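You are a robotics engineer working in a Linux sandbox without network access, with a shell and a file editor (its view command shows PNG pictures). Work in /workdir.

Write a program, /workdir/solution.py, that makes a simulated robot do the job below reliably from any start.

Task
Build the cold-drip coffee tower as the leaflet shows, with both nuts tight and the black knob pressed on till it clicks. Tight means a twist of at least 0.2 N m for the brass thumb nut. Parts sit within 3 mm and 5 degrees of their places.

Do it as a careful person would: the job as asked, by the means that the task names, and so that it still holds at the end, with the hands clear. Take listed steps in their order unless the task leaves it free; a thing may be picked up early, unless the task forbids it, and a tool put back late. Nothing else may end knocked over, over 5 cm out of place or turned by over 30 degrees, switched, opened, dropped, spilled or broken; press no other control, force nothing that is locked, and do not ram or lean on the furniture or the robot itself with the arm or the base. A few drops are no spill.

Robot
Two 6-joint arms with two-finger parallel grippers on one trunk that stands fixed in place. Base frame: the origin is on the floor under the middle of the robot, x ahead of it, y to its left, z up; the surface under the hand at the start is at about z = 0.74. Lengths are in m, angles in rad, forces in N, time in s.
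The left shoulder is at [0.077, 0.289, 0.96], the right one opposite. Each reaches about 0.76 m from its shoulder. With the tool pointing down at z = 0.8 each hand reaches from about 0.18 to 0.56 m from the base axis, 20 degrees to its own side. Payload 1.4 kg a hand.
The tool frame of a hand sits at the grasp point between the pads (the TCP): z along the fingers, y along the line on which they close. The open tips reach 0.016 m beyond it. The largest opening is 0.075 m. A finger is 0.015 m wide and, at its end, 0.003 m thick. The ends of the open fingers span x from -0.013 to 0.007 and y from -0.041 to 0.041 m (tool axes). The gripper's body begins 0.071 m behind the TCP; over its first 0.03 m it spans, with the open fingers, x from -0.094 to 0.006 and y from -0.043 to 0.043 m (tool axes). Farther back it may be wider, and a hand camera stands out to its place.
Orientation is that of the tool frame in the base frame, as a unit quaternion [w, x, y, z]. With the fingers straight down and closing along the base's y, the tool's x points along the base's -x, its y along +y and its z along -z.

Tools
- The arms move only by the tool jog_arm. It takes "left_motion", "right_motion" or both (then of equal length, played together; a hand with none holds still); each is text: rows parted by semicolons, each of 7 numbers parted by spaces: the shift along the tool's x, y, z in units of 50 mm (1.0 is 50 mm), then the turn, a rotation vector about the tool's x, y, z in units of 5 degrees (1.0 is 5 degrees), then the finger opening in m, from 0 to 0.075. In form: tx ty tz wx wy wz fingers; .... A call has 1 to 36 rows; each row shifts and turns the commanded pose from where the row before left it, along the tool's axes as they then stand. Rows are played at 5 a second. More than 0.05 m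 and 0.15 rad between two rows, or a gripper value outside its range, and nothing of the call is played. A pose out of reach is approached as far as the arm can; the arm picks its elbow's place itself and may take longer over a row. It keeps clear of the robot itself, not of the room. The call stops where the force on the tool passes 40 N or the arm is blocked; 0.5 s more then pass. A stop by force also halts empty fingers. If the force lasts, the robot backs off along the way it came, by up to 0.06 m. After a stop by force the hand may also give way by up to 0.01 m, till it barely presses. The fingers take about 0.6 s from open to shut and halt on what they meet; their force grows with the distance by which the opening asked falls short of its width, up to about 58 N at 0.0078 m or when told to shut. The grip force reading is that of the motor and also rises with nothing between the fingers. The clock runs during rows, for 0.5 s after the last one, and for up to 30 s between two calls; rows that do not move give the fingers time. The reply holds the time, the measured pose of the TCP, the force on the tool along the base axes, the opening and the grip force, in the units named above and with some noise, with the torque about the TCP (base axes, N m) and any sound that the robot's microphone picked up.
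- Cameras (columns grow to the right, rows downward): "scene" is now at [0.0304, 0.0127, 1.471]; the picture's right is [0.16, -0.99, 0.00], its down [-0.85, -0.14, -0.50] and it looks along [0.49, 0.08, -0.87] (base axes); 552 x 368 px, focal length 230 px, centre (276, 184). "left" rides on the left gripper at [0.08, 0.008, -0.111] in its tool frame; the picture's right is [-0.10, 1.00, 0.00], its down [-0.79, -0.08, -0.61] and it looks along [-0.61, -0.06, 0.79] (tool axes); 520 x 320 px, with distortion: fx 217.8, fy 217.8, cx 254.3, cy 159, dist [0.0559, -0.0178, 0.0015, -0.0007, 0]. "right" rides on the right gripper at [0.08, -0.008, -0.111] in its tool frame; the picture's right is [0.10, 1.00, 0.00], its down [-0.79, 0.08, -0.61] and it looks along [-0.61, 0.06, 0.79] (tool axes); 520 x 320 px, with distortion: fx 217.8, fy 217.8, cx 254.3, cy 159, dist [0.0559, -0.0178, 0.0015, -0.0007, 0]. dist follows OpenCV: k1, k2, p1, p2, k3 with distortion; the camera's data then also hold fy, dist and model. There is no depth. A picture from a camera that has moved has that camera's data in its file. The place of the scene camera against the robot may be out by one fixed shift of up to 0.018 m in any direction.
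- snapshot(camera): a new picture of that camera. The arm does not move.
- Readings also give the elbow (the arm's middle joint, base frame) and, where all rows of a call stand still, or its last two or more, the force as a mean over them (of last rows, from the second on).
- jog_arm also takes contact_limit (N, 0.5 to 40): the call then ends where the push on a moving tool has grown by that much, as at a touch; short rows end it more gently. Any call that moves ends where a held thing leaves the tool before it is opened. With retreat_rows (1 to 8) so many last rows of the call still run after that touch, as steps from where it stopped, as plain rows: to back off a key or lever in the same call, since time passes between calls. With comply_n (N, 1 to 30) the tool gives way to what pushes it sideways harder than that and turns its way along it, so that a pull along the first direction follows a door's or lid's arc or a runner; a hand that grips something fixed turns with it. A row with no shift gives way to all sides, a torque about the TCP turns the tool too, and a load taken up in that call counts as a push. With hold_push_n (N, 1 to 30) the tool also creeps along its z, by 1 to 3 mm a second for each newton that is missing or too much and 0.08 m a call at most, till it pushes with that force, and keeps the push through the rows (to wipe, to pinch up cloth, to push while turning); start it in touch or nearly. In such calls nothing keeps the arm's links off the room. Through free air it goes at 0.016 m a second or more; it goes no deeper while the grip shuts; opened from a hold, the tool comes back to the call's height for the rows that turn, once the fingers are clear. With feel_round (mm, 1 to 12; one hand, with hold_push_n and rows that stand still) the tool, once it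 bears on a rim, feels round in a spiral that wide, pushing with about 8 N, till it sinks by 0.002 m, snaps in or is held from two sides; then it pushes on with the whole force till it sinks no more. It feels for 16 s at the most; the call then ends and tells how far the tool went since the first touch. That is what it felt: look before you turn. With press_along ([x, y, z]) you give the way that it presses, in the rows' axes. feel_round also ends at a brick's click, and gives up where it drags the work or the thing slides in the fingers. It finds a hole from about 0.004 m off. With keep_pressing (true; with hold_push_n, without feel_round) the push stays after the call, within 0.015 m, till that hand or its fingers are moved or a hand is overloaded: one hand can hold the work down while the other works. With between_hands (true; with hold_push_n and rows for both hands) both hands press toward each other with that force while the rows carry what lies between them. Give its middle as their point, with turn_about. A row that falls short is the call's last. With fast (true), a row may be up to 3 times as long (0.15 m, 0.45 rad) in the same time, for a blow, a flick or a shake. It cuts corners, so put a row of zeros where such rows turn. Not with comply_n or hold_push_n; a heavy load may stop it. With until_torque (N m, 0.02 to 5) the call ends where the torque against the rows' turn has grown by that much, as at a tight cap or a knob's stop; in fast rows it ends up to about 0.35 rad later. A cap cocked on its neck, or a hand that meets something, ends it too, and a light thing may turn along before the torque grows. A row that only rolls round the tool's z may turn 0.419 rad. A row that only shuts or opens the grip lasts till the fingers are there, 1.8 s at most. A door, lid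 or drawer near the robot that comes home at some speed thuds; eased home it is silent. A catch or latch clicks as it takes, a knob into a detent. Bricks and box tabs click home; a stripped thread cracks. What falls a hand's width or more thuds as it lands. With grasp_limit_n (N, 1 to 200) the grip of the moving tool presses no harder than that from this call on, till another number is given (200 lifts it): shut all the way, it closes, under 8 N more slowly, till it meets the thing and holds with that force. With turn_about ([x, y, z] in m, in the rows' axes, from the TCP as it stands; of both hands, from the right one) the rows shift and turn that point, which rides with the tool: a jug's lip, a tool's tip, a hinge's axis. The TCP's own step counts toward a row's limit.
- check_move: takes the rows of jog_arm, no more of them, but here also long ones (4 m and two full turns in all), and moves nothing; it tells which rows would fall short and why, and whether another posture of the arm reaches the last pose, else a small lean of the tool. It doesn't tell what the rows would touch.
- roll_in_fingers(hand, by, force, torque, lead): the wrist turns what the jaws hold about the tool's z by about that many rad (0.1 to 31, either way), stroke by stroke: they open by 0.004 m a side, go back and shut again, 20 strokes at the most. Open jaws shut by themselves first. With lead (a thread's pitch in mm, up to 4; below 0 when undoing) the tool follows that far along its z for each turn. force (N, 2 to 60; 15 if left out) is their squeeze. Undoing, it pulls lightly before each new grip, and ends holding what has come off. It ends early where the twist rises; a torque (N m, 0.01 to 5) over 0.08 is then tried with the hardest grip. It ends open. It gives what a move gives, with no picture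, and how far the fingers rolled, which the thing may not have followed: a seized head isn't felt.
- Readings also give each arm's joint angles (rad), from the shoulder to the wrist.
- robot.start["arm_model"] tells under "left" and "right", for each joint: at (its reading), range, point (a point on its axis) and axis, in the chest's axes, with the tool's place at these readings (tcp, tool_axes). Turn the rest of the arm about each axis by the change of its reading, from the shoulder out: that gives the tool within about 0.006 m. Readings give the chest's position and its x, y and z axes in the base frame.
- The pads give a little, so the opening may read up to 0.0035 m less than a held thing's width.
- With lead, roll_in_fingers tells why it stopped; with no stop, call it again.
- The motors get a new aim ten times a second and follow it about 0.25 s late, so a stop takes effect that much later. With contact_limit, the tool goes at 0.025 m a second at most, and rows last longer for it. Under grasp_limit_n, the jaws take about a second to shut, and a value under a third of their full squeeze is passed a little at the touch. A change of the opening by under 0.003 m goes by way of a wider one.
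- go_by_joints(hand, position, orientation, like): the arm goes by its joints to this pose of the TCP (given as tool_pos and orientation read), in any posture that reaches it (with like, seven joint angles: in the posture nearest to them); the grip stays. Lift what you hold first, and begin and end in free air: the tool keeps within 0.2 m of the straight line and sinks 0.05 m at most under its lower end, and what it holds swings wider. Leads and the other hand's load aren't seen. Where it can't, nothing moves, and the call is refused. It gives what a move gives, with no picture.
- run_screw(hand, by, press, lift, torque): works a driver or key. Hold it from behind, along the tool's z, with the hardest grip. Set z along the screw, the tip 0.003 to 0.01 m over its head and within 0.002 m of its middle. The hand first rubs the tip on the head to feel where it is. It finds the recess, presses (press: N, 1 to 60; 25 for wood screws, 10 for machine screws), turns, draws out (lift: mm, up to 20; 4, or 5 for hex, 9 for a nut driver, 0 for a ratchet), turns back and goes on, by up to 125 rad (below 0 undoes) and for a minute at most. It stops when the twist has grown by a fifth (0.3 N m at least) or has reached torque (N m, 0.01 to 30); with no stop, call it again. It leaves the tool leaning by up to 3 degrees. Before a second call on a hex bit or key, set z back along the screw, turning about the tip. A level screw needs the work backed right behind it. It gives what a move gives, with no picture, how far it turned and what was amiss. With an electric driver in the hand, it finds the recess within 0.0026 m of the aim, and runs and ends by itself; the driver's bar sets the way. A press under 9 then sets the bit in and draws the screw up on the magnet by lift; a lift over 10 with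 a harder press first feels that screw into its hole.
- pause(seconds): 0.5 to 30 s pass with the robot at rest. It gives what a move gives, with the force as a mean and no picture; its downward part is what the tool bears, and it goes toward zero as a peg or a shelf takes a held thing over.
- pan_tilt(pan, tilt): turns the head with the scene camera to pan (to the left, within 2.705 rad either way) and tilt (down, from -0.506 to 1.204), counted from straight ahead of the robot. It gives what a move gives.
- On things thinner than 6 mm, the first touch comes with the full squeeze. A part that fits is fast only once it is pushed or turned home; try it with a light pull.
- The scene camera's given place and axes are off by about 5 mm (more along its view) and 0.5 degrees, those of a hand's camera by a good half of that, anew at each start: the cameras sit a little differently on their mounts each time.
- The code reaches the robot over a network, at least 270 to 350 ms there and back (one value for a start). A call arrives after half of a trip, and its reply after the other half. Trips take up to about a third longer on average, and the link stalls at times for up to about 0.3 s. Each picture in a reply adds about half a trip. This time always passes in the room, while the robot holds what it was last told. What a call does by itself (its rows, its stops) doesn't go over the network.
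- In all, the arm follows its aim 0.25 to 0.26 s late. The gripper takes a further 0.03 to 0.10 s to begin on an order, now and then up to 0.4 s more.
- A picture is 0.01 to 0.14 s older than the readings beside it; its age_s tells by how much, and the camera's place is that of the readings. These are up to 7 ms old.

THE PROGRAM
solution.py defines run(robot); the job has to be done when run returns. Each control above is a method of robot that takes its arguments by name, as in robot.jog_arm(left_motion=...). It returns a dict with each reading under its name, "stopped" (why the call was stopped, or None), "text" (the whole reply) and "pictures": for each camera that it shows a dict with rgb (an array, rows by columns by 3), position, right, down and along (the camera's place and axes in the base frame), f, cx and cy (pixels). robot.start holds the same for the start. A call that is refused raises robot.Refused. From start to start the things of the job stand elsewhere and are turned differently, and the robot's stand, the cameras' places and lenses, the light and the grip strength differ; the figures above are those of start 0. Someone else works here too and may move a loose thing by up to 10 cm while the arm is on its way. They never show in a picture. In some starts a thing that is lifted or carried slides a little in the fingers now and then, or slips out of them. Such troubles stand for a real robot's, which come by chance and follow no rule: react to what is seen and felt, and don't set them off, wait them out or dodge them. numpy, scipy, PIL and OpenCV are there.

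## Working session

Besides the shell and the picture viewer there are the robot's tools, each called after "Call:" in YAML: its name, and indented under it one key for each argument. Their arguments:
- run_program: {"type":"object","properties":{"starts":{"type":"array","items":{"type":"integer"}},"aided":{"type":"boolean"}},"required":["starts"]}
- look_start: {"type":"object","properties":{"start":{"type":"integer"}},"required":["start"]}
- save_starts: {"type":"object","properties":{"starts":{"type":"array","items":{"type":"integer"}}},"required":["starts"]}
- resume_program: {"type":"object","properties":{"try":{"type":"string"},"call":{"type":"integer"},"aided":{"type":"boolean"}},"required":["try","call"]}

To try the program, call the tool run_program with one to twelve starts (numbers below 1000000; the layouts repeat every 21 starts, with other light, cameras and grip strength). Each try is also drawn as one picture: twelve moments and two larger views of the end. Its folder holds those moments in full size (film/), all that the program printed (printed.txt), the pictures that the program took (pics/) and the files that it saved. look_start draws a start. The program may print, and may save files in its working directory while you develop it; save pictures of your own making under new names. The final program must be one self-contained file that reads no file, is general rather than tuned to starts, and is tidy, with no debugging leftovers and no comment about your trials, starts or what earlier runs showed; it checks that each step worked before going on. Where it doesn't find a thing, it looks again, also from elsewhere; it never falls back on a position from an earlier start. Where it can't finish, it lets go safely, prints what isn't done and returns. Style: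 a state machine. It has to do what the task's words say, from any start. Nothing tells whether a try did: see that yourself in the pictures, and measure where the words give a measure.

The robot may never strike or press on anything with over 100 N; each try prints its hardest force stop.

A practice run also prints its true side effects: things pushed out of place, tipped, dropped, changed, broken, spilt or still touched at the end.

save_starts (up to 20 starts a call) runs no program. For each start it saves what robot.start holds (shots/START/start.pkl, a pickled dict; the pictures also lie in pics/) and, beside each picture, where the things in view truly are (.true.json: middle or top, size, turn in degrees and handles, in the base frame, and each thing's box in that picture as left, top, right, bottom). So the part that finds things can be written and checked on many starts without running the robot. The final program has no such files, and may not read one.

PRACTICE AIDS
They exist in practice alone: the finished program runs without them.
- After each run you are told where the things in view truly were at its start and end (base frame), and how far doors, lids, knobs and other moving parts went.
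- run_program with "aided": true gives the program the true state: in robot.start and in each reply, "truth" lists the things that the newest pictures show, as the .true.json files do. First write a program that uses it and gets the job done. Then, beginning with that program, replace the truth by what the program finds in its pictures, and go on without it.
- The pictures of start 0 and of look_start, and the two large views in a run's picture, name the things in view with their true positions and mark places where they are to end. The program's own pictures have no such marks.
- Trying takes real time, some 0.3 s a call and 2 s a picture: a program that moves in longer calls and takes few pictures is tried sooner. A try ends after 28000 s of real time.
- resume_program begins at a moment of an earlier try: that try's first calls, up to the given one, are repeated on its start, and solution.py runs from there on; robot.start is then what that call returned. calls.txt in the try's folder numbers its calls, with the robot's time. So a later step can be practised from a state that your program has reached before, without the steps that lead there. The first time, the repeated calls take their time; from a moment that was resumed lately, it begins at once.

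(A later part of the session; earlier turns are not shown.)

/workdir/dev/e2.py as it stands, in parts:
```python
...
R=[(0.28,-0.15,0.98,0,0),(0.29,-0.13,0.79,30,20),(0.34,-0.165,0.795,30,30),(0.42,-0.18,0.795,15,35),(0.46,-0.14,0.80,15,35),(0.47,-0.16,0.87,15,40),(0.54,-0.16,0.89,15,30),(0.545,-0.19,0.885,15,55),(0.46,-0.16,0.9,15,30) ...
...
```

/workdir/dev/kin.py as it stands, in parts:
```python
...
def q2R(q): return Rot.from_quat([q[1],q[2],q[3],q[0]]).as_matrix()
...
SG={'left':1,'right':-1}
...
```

View /workdir/tmp/a.png

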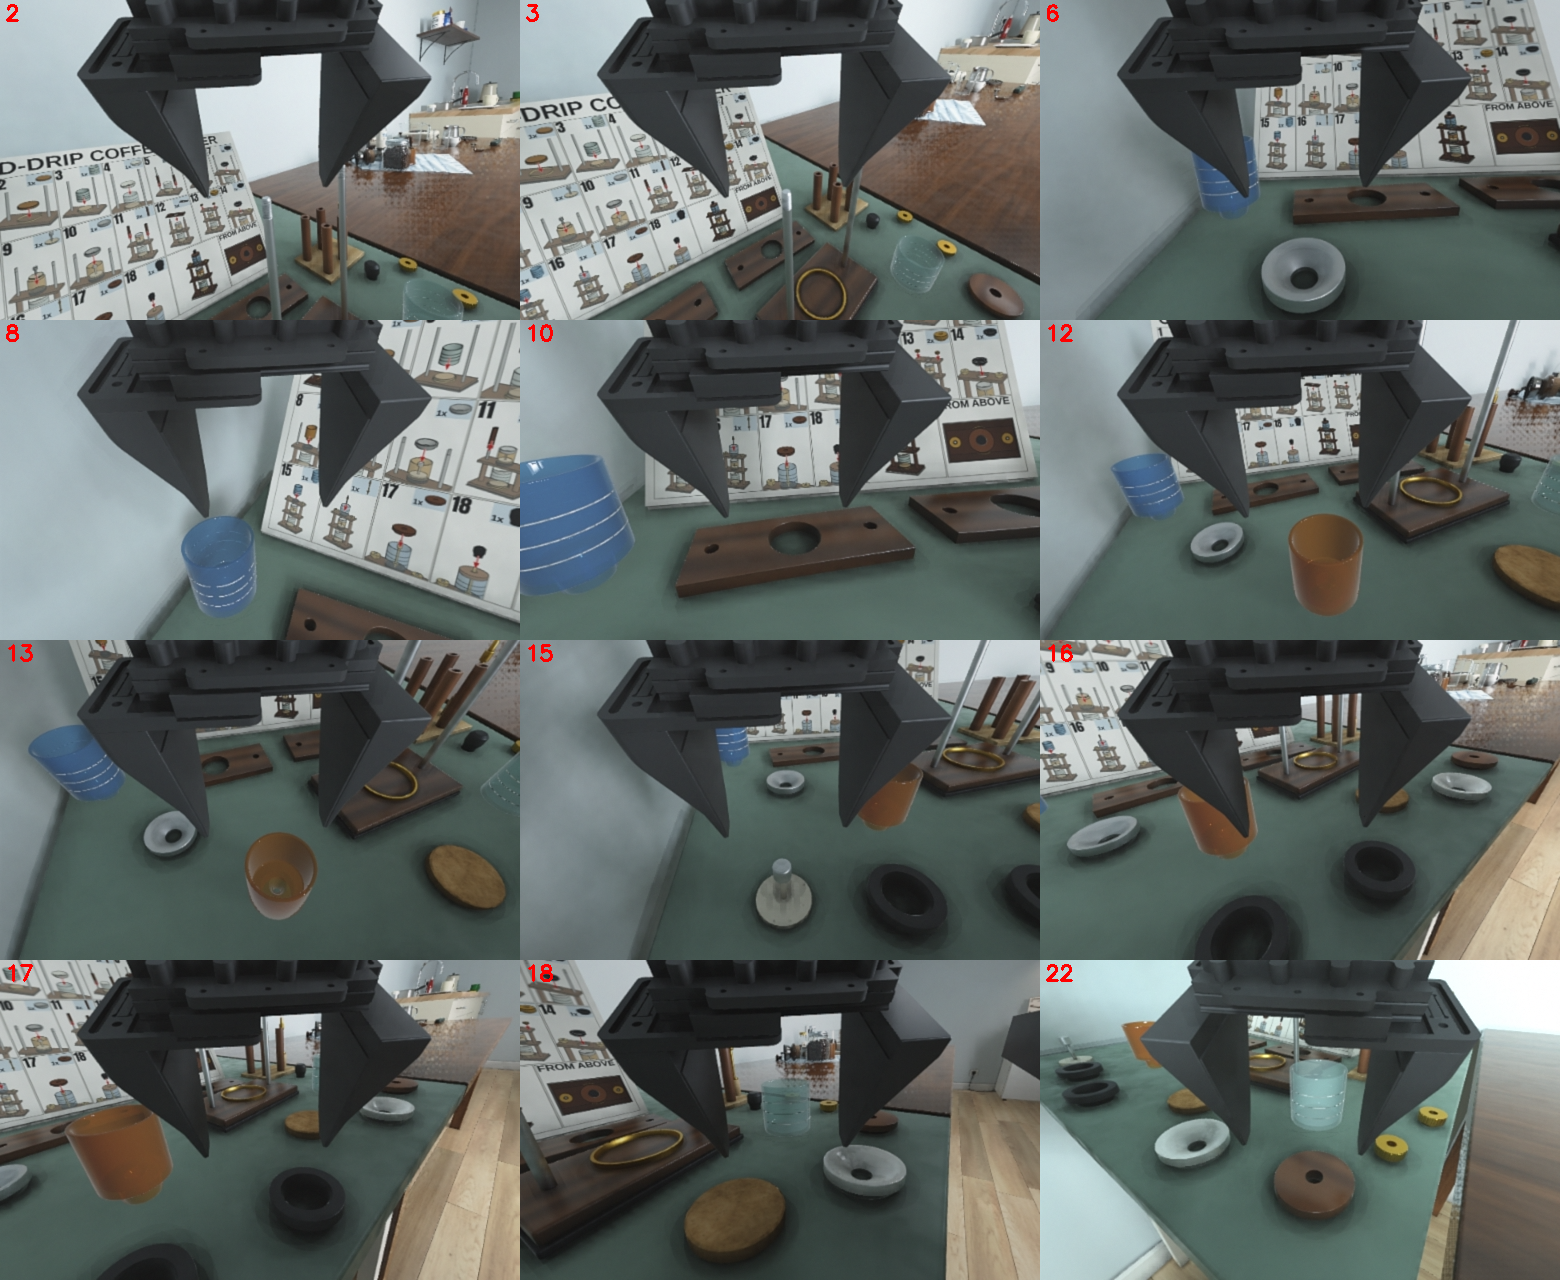

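View /workdir/tmp/b.png

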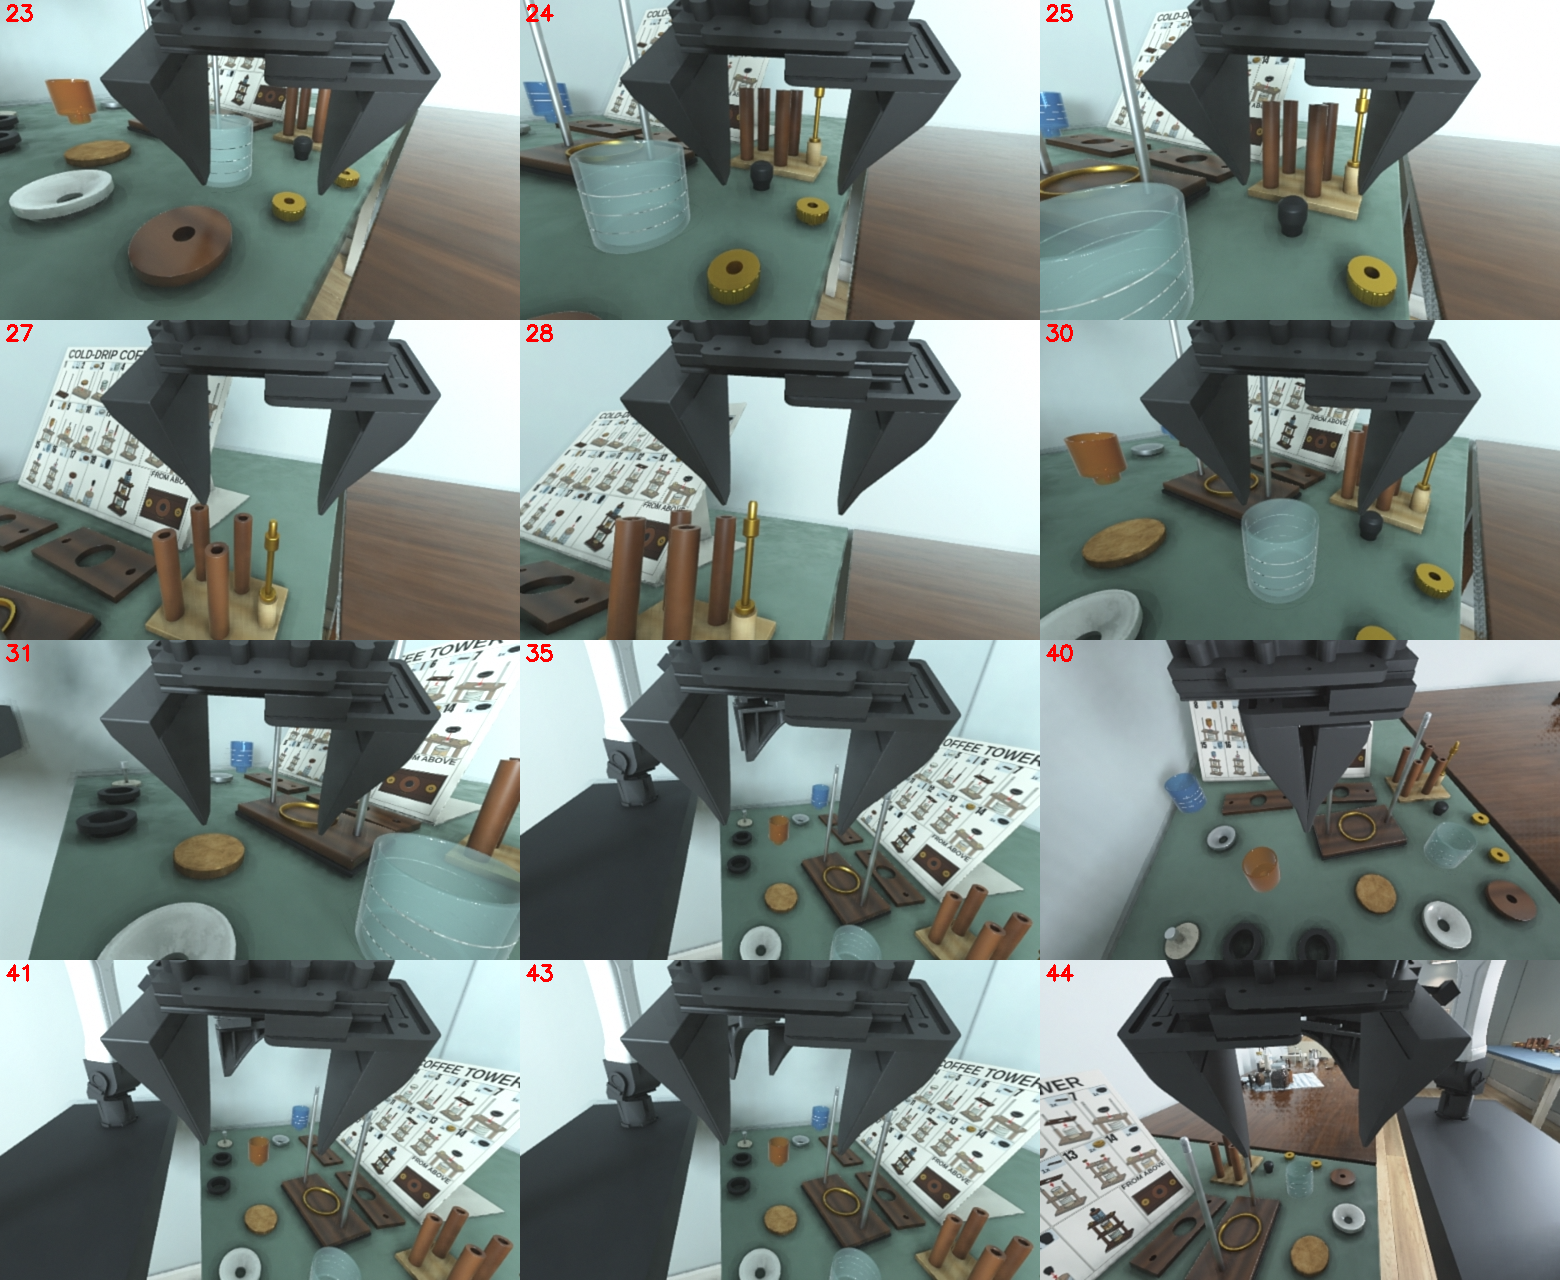

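```bash
cd /workdir; grep -n "^left" runs/005_start0/printed.txt | cut -c1-250 | sed -n 12,23p; cat > dev/crop.py <<'EOF'
import pickle,cv2,numpy as np,glob,sys
def load(run):
    rec=pickle.load(open(glob.glob('/workdir/runs/%s*/rec.pkl'%run)[0],'rb'))
    return [r['pictures'][kw['camera']]['rgb'][::-1,::-1,::-1] for n,kw,r in rec if n=='snapshot' and kw['camera']!='scene']
def sheet(ims,items,out,size=390,cols=4,gam=0.75):
    T=[]
    for i,x,y,h in items:
        c=cv2.getRectSubPix(np.ascontiguousarray(ims[i]),(2*h,2*h),(x,y))
        c=cv2.resize(c,(size,size),interpolation=cv2.INTER_CUBIC)
        c=(255*(c/255.)**gam).astype(np.uint8); T.append(c)
    while len(T)%cols: T.append(T[0]*0)
    cv2.imwrite(out,np.vstack([np.hstack(T[i:i+cols]) for i in range(0,len(T),cols)]))
EOF
cd dev; python3 -c "
from crop import *
ims=load('005')
sheet(ims,[(2,267,210,20),(6,263,272,50),(8,218,245,55),(13,281,235,50),(15,263,252,42),(17,306,242,45),(17,120,195,58),(18,345,212,50),(23,181,245,58),(24,213,275,35),(25,253,215,28),(28,230,250,70)],'../tmp/a.png')"
```

```text
13:left cmd [0.45 0.27 0.9 ] err [ 8.1 -2.9  0.5] [-0.45 -1.21 -0.35] F [1.1, -0.6, 0.3] op 0.0748 0.1 None 31.6 []
14:left cmd [0.37  0.235 0.845] err [-3.2  4.1 -4.1] [-0.9   1.54 -1.02] F [2.2, 0.1, -1.0] op 0.0748 0.1 None 34.1 []
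15:left cmd [0.385 0.235 0.845] err [ 0.3 -0.6  1.5] [-0.58 -1.33 -0.36] F [-2.5, 1.7, -0.2] op 0.0748 0.0 None 36.6 []
16:left cmd [0.3  0.3  0.86] err [-1.9  0.2 -0.6] [-0.63  1.05 -0.63] F [1.5, 0.0, 0.4] op 0.0748 0.1 None 39.1 []
17:left cmd [0.3   0.335 0.815] err [-0.2  1.   4. ] [-0.76  0.3  -0.48] F [1.4, -0.7, 0.0] op 0.0748 0.0 None 41.2 []
18:left cmd [0.285 0.2   0.8  ] err [ 1.8 -0.4  4.3] [-0.18 -0.45  0.31] F [0.2, 0.4, 1.2] op 0.0748 0.1 None 43.8 []
19:left cmd [0.275 0.15  0.795] err [ 4.  19.9  1.4] [-1.95  4.32 -3.05] F [1.0, 0.7, 0.6] op 0.0748 0.1 None 45.9 ["left hand out of reach, approached as far as the arm can: row 3 (row 3: the arm would meet the robot's body; short by 0.017 m and 0.0
20:left cmd [0.3   0.    0.795] err [ 7.6 23.5 -3.8] [-0.78  3.91 -3.21] F [-1.0, 1.5, 0.4] op 0.0748 0.0 None 48.8 []
21:left cmd [0.28 0.1  0.9 ] err [  8.   13.7 -10.7] [-0.4   4.47 -2.51] F [-0.3, -0.5, -0.9] op 0.0748 0.0 None 51.4 []
22:left cmd [0.22 0.3  0.98] err [4.3 4.8 3. ] [-1.6   3.78 -4.35] F [0.2, -0.6, -2.1] op 0.0748 0.0 None 54.6 []
37:left cmd [0.28 0.15 1.  ] err [ 6.6 14.3 -1.1] [-2.01  4.61 -1.89] F [-0.7, 0.1, -1.1] op 0.0748 0.1 None 93.7 []
38:left cmd [0.28 0.15 1.  ] err [ 7.7 14.5 -0.9] [-2.54  4.15 -2.77] F [-0.2, 0.9, -0.9] op 0.0748 0.1 None 95.4 []
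```

View /workdir/tmp/a.png

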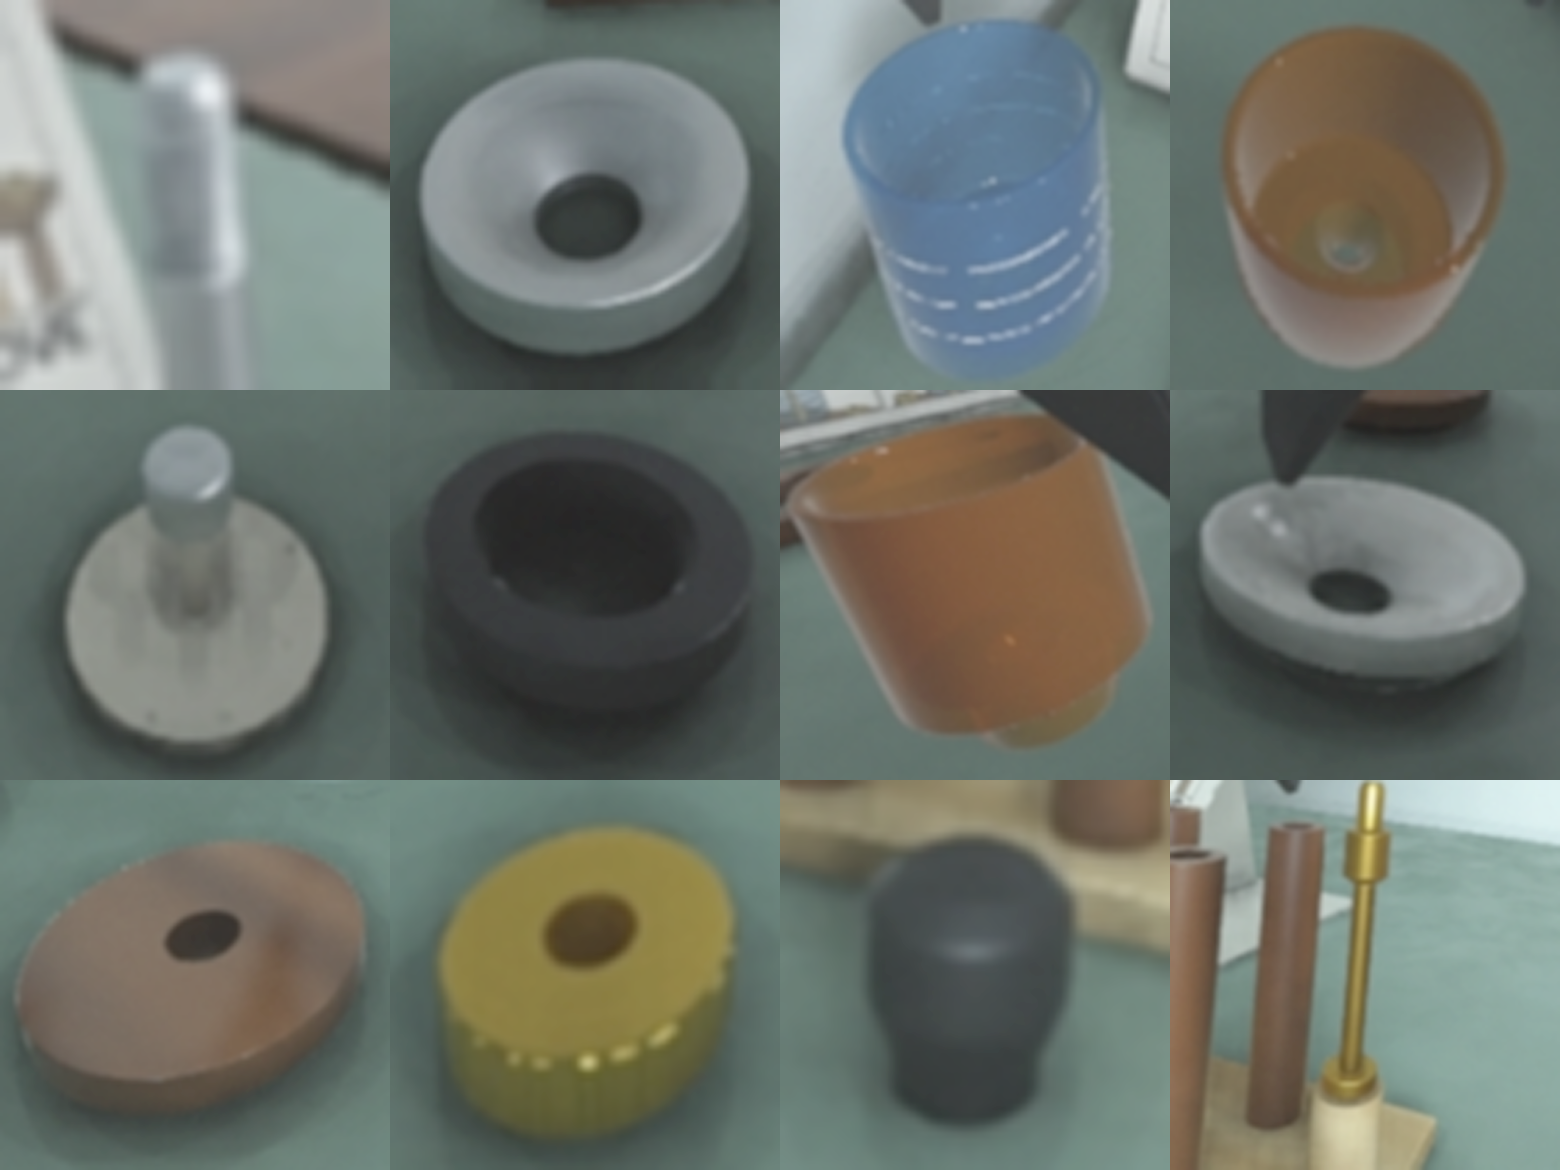

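```bash
cd /workdir/dev; python3 -c "
from crop import *
ims=load('005')
def prep(i):
    c=cv2.resize(np.ascontiguousarray(ims[i][0:210,60:450]),None,fx=4,fy=4,interpolation=cv2.INTER_CUBIC)
    c=(255*np.clip(c/160.,0,1)**0.8).astype(np.uint8)
    for x in range(60,450,20): cv2.putText(c,str(x),((x-60)*4-10,12),0,0.4,(0,0,255)); cv2.line(c,((x-60)*4+2,14),((x-60)*4+2,24),(0,0,255))
    for y in range(20,210,20): cv2.putText(c,str(y),(0,y*4+4),0,0.4,(0,0,255)); cv2.line(c,(26,y*4+2),(36,y*4+2),(0,0,255))
    return c
cv2.imwrite('../tmp/a.png',np.vstack([prep(34),prep(38)]))
sheet(ims,[(35,240,85,45),(41,240,85,45),(43,240,85,45),(39,240,85,45)],'../tmp/b.png',gam=0.5)
"
```

```text
(no output)
```

View /workdir/tmp/a.png

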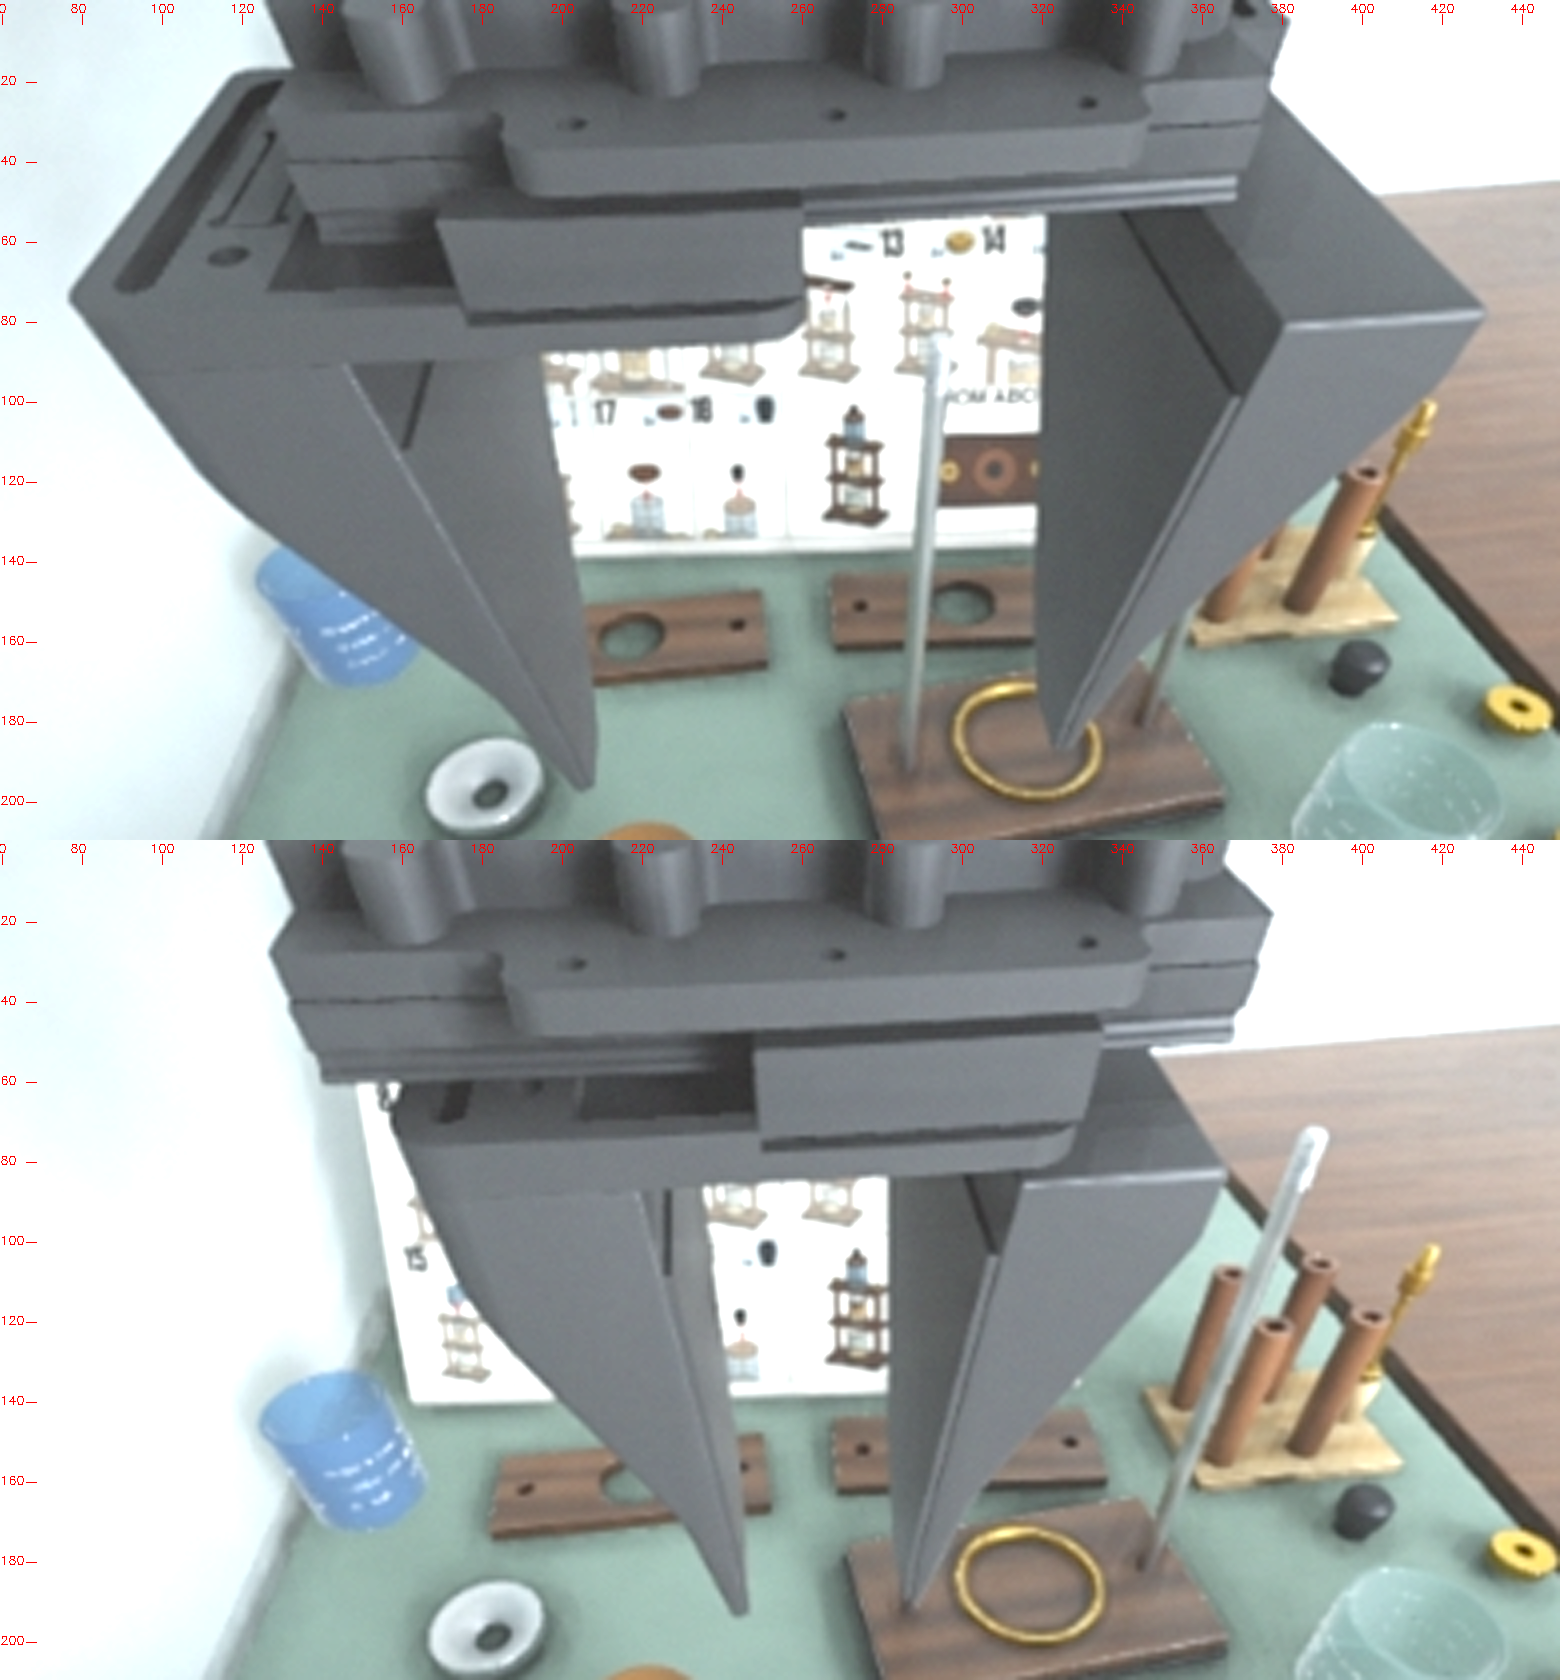

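View /workdir/tmp/b.png

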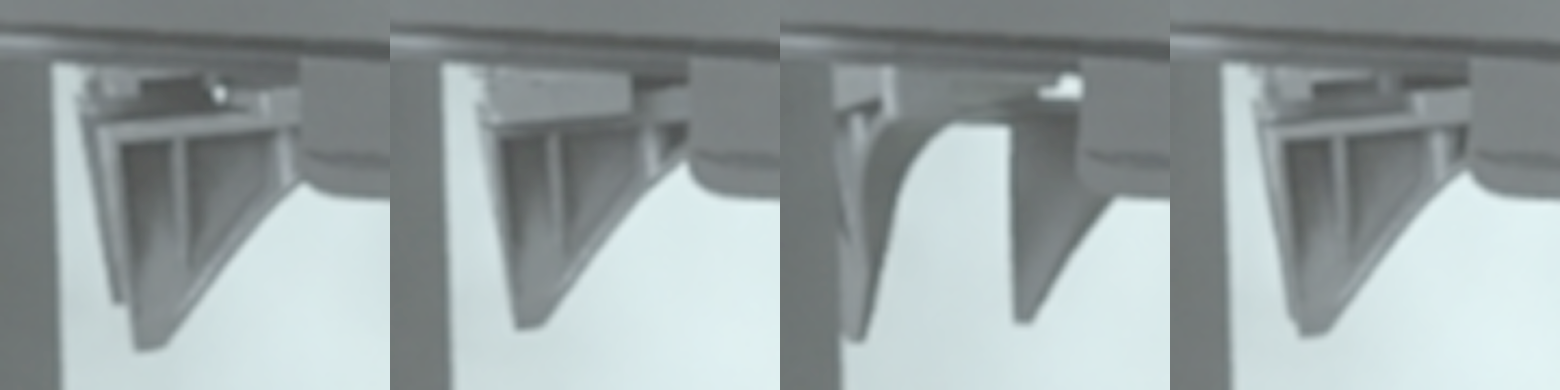

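```bash
cd /workdir/dev; cat > tri.py <<'EOF'
import pickle,glob,cv2
from kin import *
rec=pickle.load(open(glob.glob('/workdir/runs/005*/rec.pkl')[0],'rb'))
st=rec[0][2]
for h in SG:
    c=st['pictures'][h];p=np.array(st[h+'_tool_pos']);R=q2R(st[h+'_orientation'])
    print(h,R.T@(c['position']-p),'\n',R.T@np.array([c['right'],c['down'],c['along']]).T)
for s in (1,2,3,4,5,6,7):
    t=pickle.load(open(f'/workdir/shots/{s}/start.pkl','rb'))
    for h in SG:
        c=t['pictures'][h];p=np.array(t[h+'_tool_pos']);R=q2R(t[h+'_orientation'])
        print(s,h,R.T@(c['position']-p),R.T@c['along'],c['f'],c['fy'],c['cx'],c['cy'],c['dist'],c['rgb'].shape, t['pictures']['scene']['f'],t['pictures']['scene']['position'])
h='left';c=st['pictures'][h];p=np.array(st[h+'_tool_pos']);R=q2R(st[h+'_orientation'])
C=R.T@(c['position']-p);M=R.T@np.array([c['right'],c['down'],c['along']]).T
K=np.array([[c['f'],0,c['cx']-.5],[0,c['fy'],c['cy']-.5],[0,0,1]])
def ray(u,v):
    x=cv2.undistortPoints(np.array([[[519-u,319-v]]],float),K,c['dist'])[0,0]; d=M@[*x,1]; return d/np.linalg.norm(d)
for n,a,b,s in [('A1',(207.3,196.5),(245.8,192.5),1),('A2',(203.5,196.5),(242,192.7),1),('A3',(209,185),(246,181),1),('A4',(77.5,73.5),(158,70.5),1),('A5',(146,91),(219.3,87.5),1),('A6',(113,121),(181,119),1),('A7',(161,111.5),(226,108),1),
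  ('B1',(324,186.5),(285.5,191),-1),('B3',(319,172),(282,177),-1),('B4',(430.5,78),(365.5,82.5),-1),('B5',(380.5,80.7),(315,85.5),-1),('B6',(369,99),(308.5,103),-1),('S1',(176,80.5),(249.5,77),1),('S2',(260,80),(328,77),1),('S3',(260,48),(334.5,44),1)]:
    A=np.zeros((3,3));bb=np.zeros(3)
    for uv,op in ((a,.0748),(b,.0249)):
        d=ray(*uv);o=C-[0,s*op/2,0];P=np.eye(3)-np.outer(d,d);A+=P;bb+=P@o
    print(n,(np.linalg.solve(A,bb)*1e3).round(1))
for n,uv in [('railL',(140,60)),('railR',(368,49)),('bodyL',(127,27)),('bodyR',(378,17)),('topL',(126,0)),('topR',(381,5)),('fL',(118,18))]:
    d=ray(*uv)
    print(n,[((C+d*(x-C[0])/d[0])*1e3).round(1) for x in (0.005,-0.03,-0.08)])
EOF
python3 tri.py
```

```text
left [ 0.0792  0.0079 -0.1108] 
 [[-0.0962 -0.7864 -0.6103]
 [ 0.9954 -0.0755 -0.0595]
 [ 0.0007 -0.6131  0.7899]]
right [ 0.0791 -0.0081 -0.1123] 
 [[ 0.0978 -0.7879 -0.608 ]
 [ 0.9953  0.0764  0.0611]
 [-0.0016 -0.6111  0.7916]]
1 left [ 0.0809  0.0077 -0.1111] [-0.6096 -0.0599  0.7903] 217.8 217.8 254.3 159.0 [ 0.0559 -0.0178  0.0015 -0.0007  0.    ] (320, 520, 3) 269.6 [0.0219 0.021  1.4655]
1 right [ 0.0804 -0.0079 -0.1121] [-0.6095  0.0584  0.7907] 217.8 217.8 254.3 159.0 [ 0.0559 -0.0178  0.0015 -0.0007  0.    ] (320, 520, 3) 269.6 [0.0219 0.021  1.4655]
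2 left [ 0.0809  0.0068 -0.111 ] [-0.6095 -0.0587  0.7906] 217.8 217.8 254.3 159.0 [ 0.0559 -0.0178  0.0015 -0.0007  0.    ] (320, 520, 3) 213.2 [0.0254 0.0187 1.4677]
2 right [ 0.0809 -0.0082 -0.1122] [-0.6097  0.0609  0.7903] 217.8 217.8 254.3 159.0 [ 0.0559 -0.0178  0.0015 -0.0007  0.    ] (320, 520, 3) 213.2 [0.0254 0.0187 1.4677]
3 left [ 0.0792  0.0072 -0.1113] [-0.6069 -0.0586  0.7927] 217.8 217.8 254.3 159.0 [ 0.0559 -0.0178  0.0015 -0.0007  0.    ] (320, 520, 3) 220.8 [0.0291 0.0088 1.4693]
3 right [ 0.0799 -0.0081 -0.1122] [-0.6073  0.0598  0.7922] 217.8 217.8 254.3 159.0 [ 0.0559 -0.0178  0.0015 -0.0007  0.    ] (320, 520, 3) 220.8 [0.0291 0.0088 1.4693]
4 left [ 0.0807  0.0073 -0.1112] [-0.61   -0.0575  0.7905] 217.8 217.8 254.3 159.0 [ 0.0559 -0.0178  0.0015 -0.0007  0.    ] (320, 520, 3) 232.0 [0.0277 0.0188 1.4696]
4 right [ 0.0806 -0.008  -0.1122] [-0.6096  0.061   0.7903] 217.8 217.8 254.3 159.0 [ 0.0559 -0.0178  0.0015 -0.0007  0.    ] (320, 520, 3) 232.0 [0.0277 0.0188 1.4696]
5 left [ 0.0797  0.0084 -0.1115] [-0.6106 -0.0598  0.7898] 217.8 217.8 254.3 159.0 [ 0.0559 -0.0178  0.0015 -0.0007  0.    ] (320, 520, 3) 258.8 [0.0305 0.0161 1.4716]
5 right [ 0.0798 -0.0074 -0.112 ] [-0.6112  0.06    0.7892] 217.8 217.8 254.3 159.0 [ 0.0559 -0.0178  0.0015 -0.0007  0.    ] (320, 520, 3) 258.8 [0.0305 0.0161 1.4716]
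6 left [ 0.0814  0.0077 -0.1112] [-0.6093 -0.0596  0.7907] 217.8 217.8 254.3 159.0 [ 0.0559 -0.0178  0.0015 -0.0007  0.    ] (320, 520, 3) 280.1 [0.0317 0.0199 1.4735]
6 right [ 0.0815 -0.0077 -0.112 ] [-0.6089  0.06    0.7909] 217.8 217.8 254.3 159.0 [ 0.0559 -0.0178  0.0015 -0.0007  0.    ] (320, 520, 3) 280.1 [0.0317 0.0199 1.4735]
7 left [ 0.0808  0.0075 -0.1112] [-0.6094 -0.0599  0.7906] 217.8 217.8 254.3 159.0 [ 0.0559 -0.0178  0.0015 -0.0007  0.    ] (320, 520, 3) 263.3 [0.022  0.0267 1.4671]
7 right [ 0.0808 -0.008  -0.1121] [-0.6098  0.0604  0.7902] 217.8 217.8 254.3 159.0 [ 0.0559 -0.0178  0.0015 -0.0007  0.    ] (320, 520, 3) 263.3 [0.022  0.0267 1.4671]
A1 [ 7.2  1.2 15.5]
A2 [ 6.9  3.8 15.9]
A3 [-1.6  0.7 15.6]
A4 [  7.   24.5 -70.5]
A5 [  9.7   5.1 -65. ]
A6 [ 10.3  22.1 -52.7]
A7 [  8.1   4.3 -54.7]
B1 [10.9  0.8 10.2]
B3 [0.7 1.7 8.9]
B4 [  8.6 -24.5 -62.6]
B5 [  8.6  -5.2 -62.9]
B6 [  8.3  -4.1 -54.8]
S1 [  9.1  -5.8 -68.1]
S2 [  8.1 -34.5 -65.9]
S3 [  5.6 -34.9 -76. ]
railL [array([  5. ,  41.9, -73.2]), array([-30. ,  57.9, -55.5]), array([-80. ,  80.7, -30.3])]
railR [array([  5. , -35.1, -73.3]), array([-30. , -55.4, -55.7]), array([-80. , -84.4, -30.5])]
bodyL [array([  5. ,  41.2, -82.9]), array([-30. ,  56.8, -69.7]), array([-80. ,  79.2, -50.9])]
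bodyR [array([  5. , -34.4, -83. ]), array([-30. , -54.4, -69.8]), array([-80. , -82.9, -51.1])]
topL [array([  5. ,  38.2, -89.3]), array([-30. ,  52.5, -79.2]), array([-80. ,  72.9, -64.7])]
topR [array([  5. , -34. , -86.1]), array([-30. , -53.7, -74.4]), array([-80. , -82. , -57.8])]
fL [array([  5. ,  42.4, -85.2]), array([-30. ,  58.7, -73.1]), array([-80. ,  81.9, -55.8])]
```

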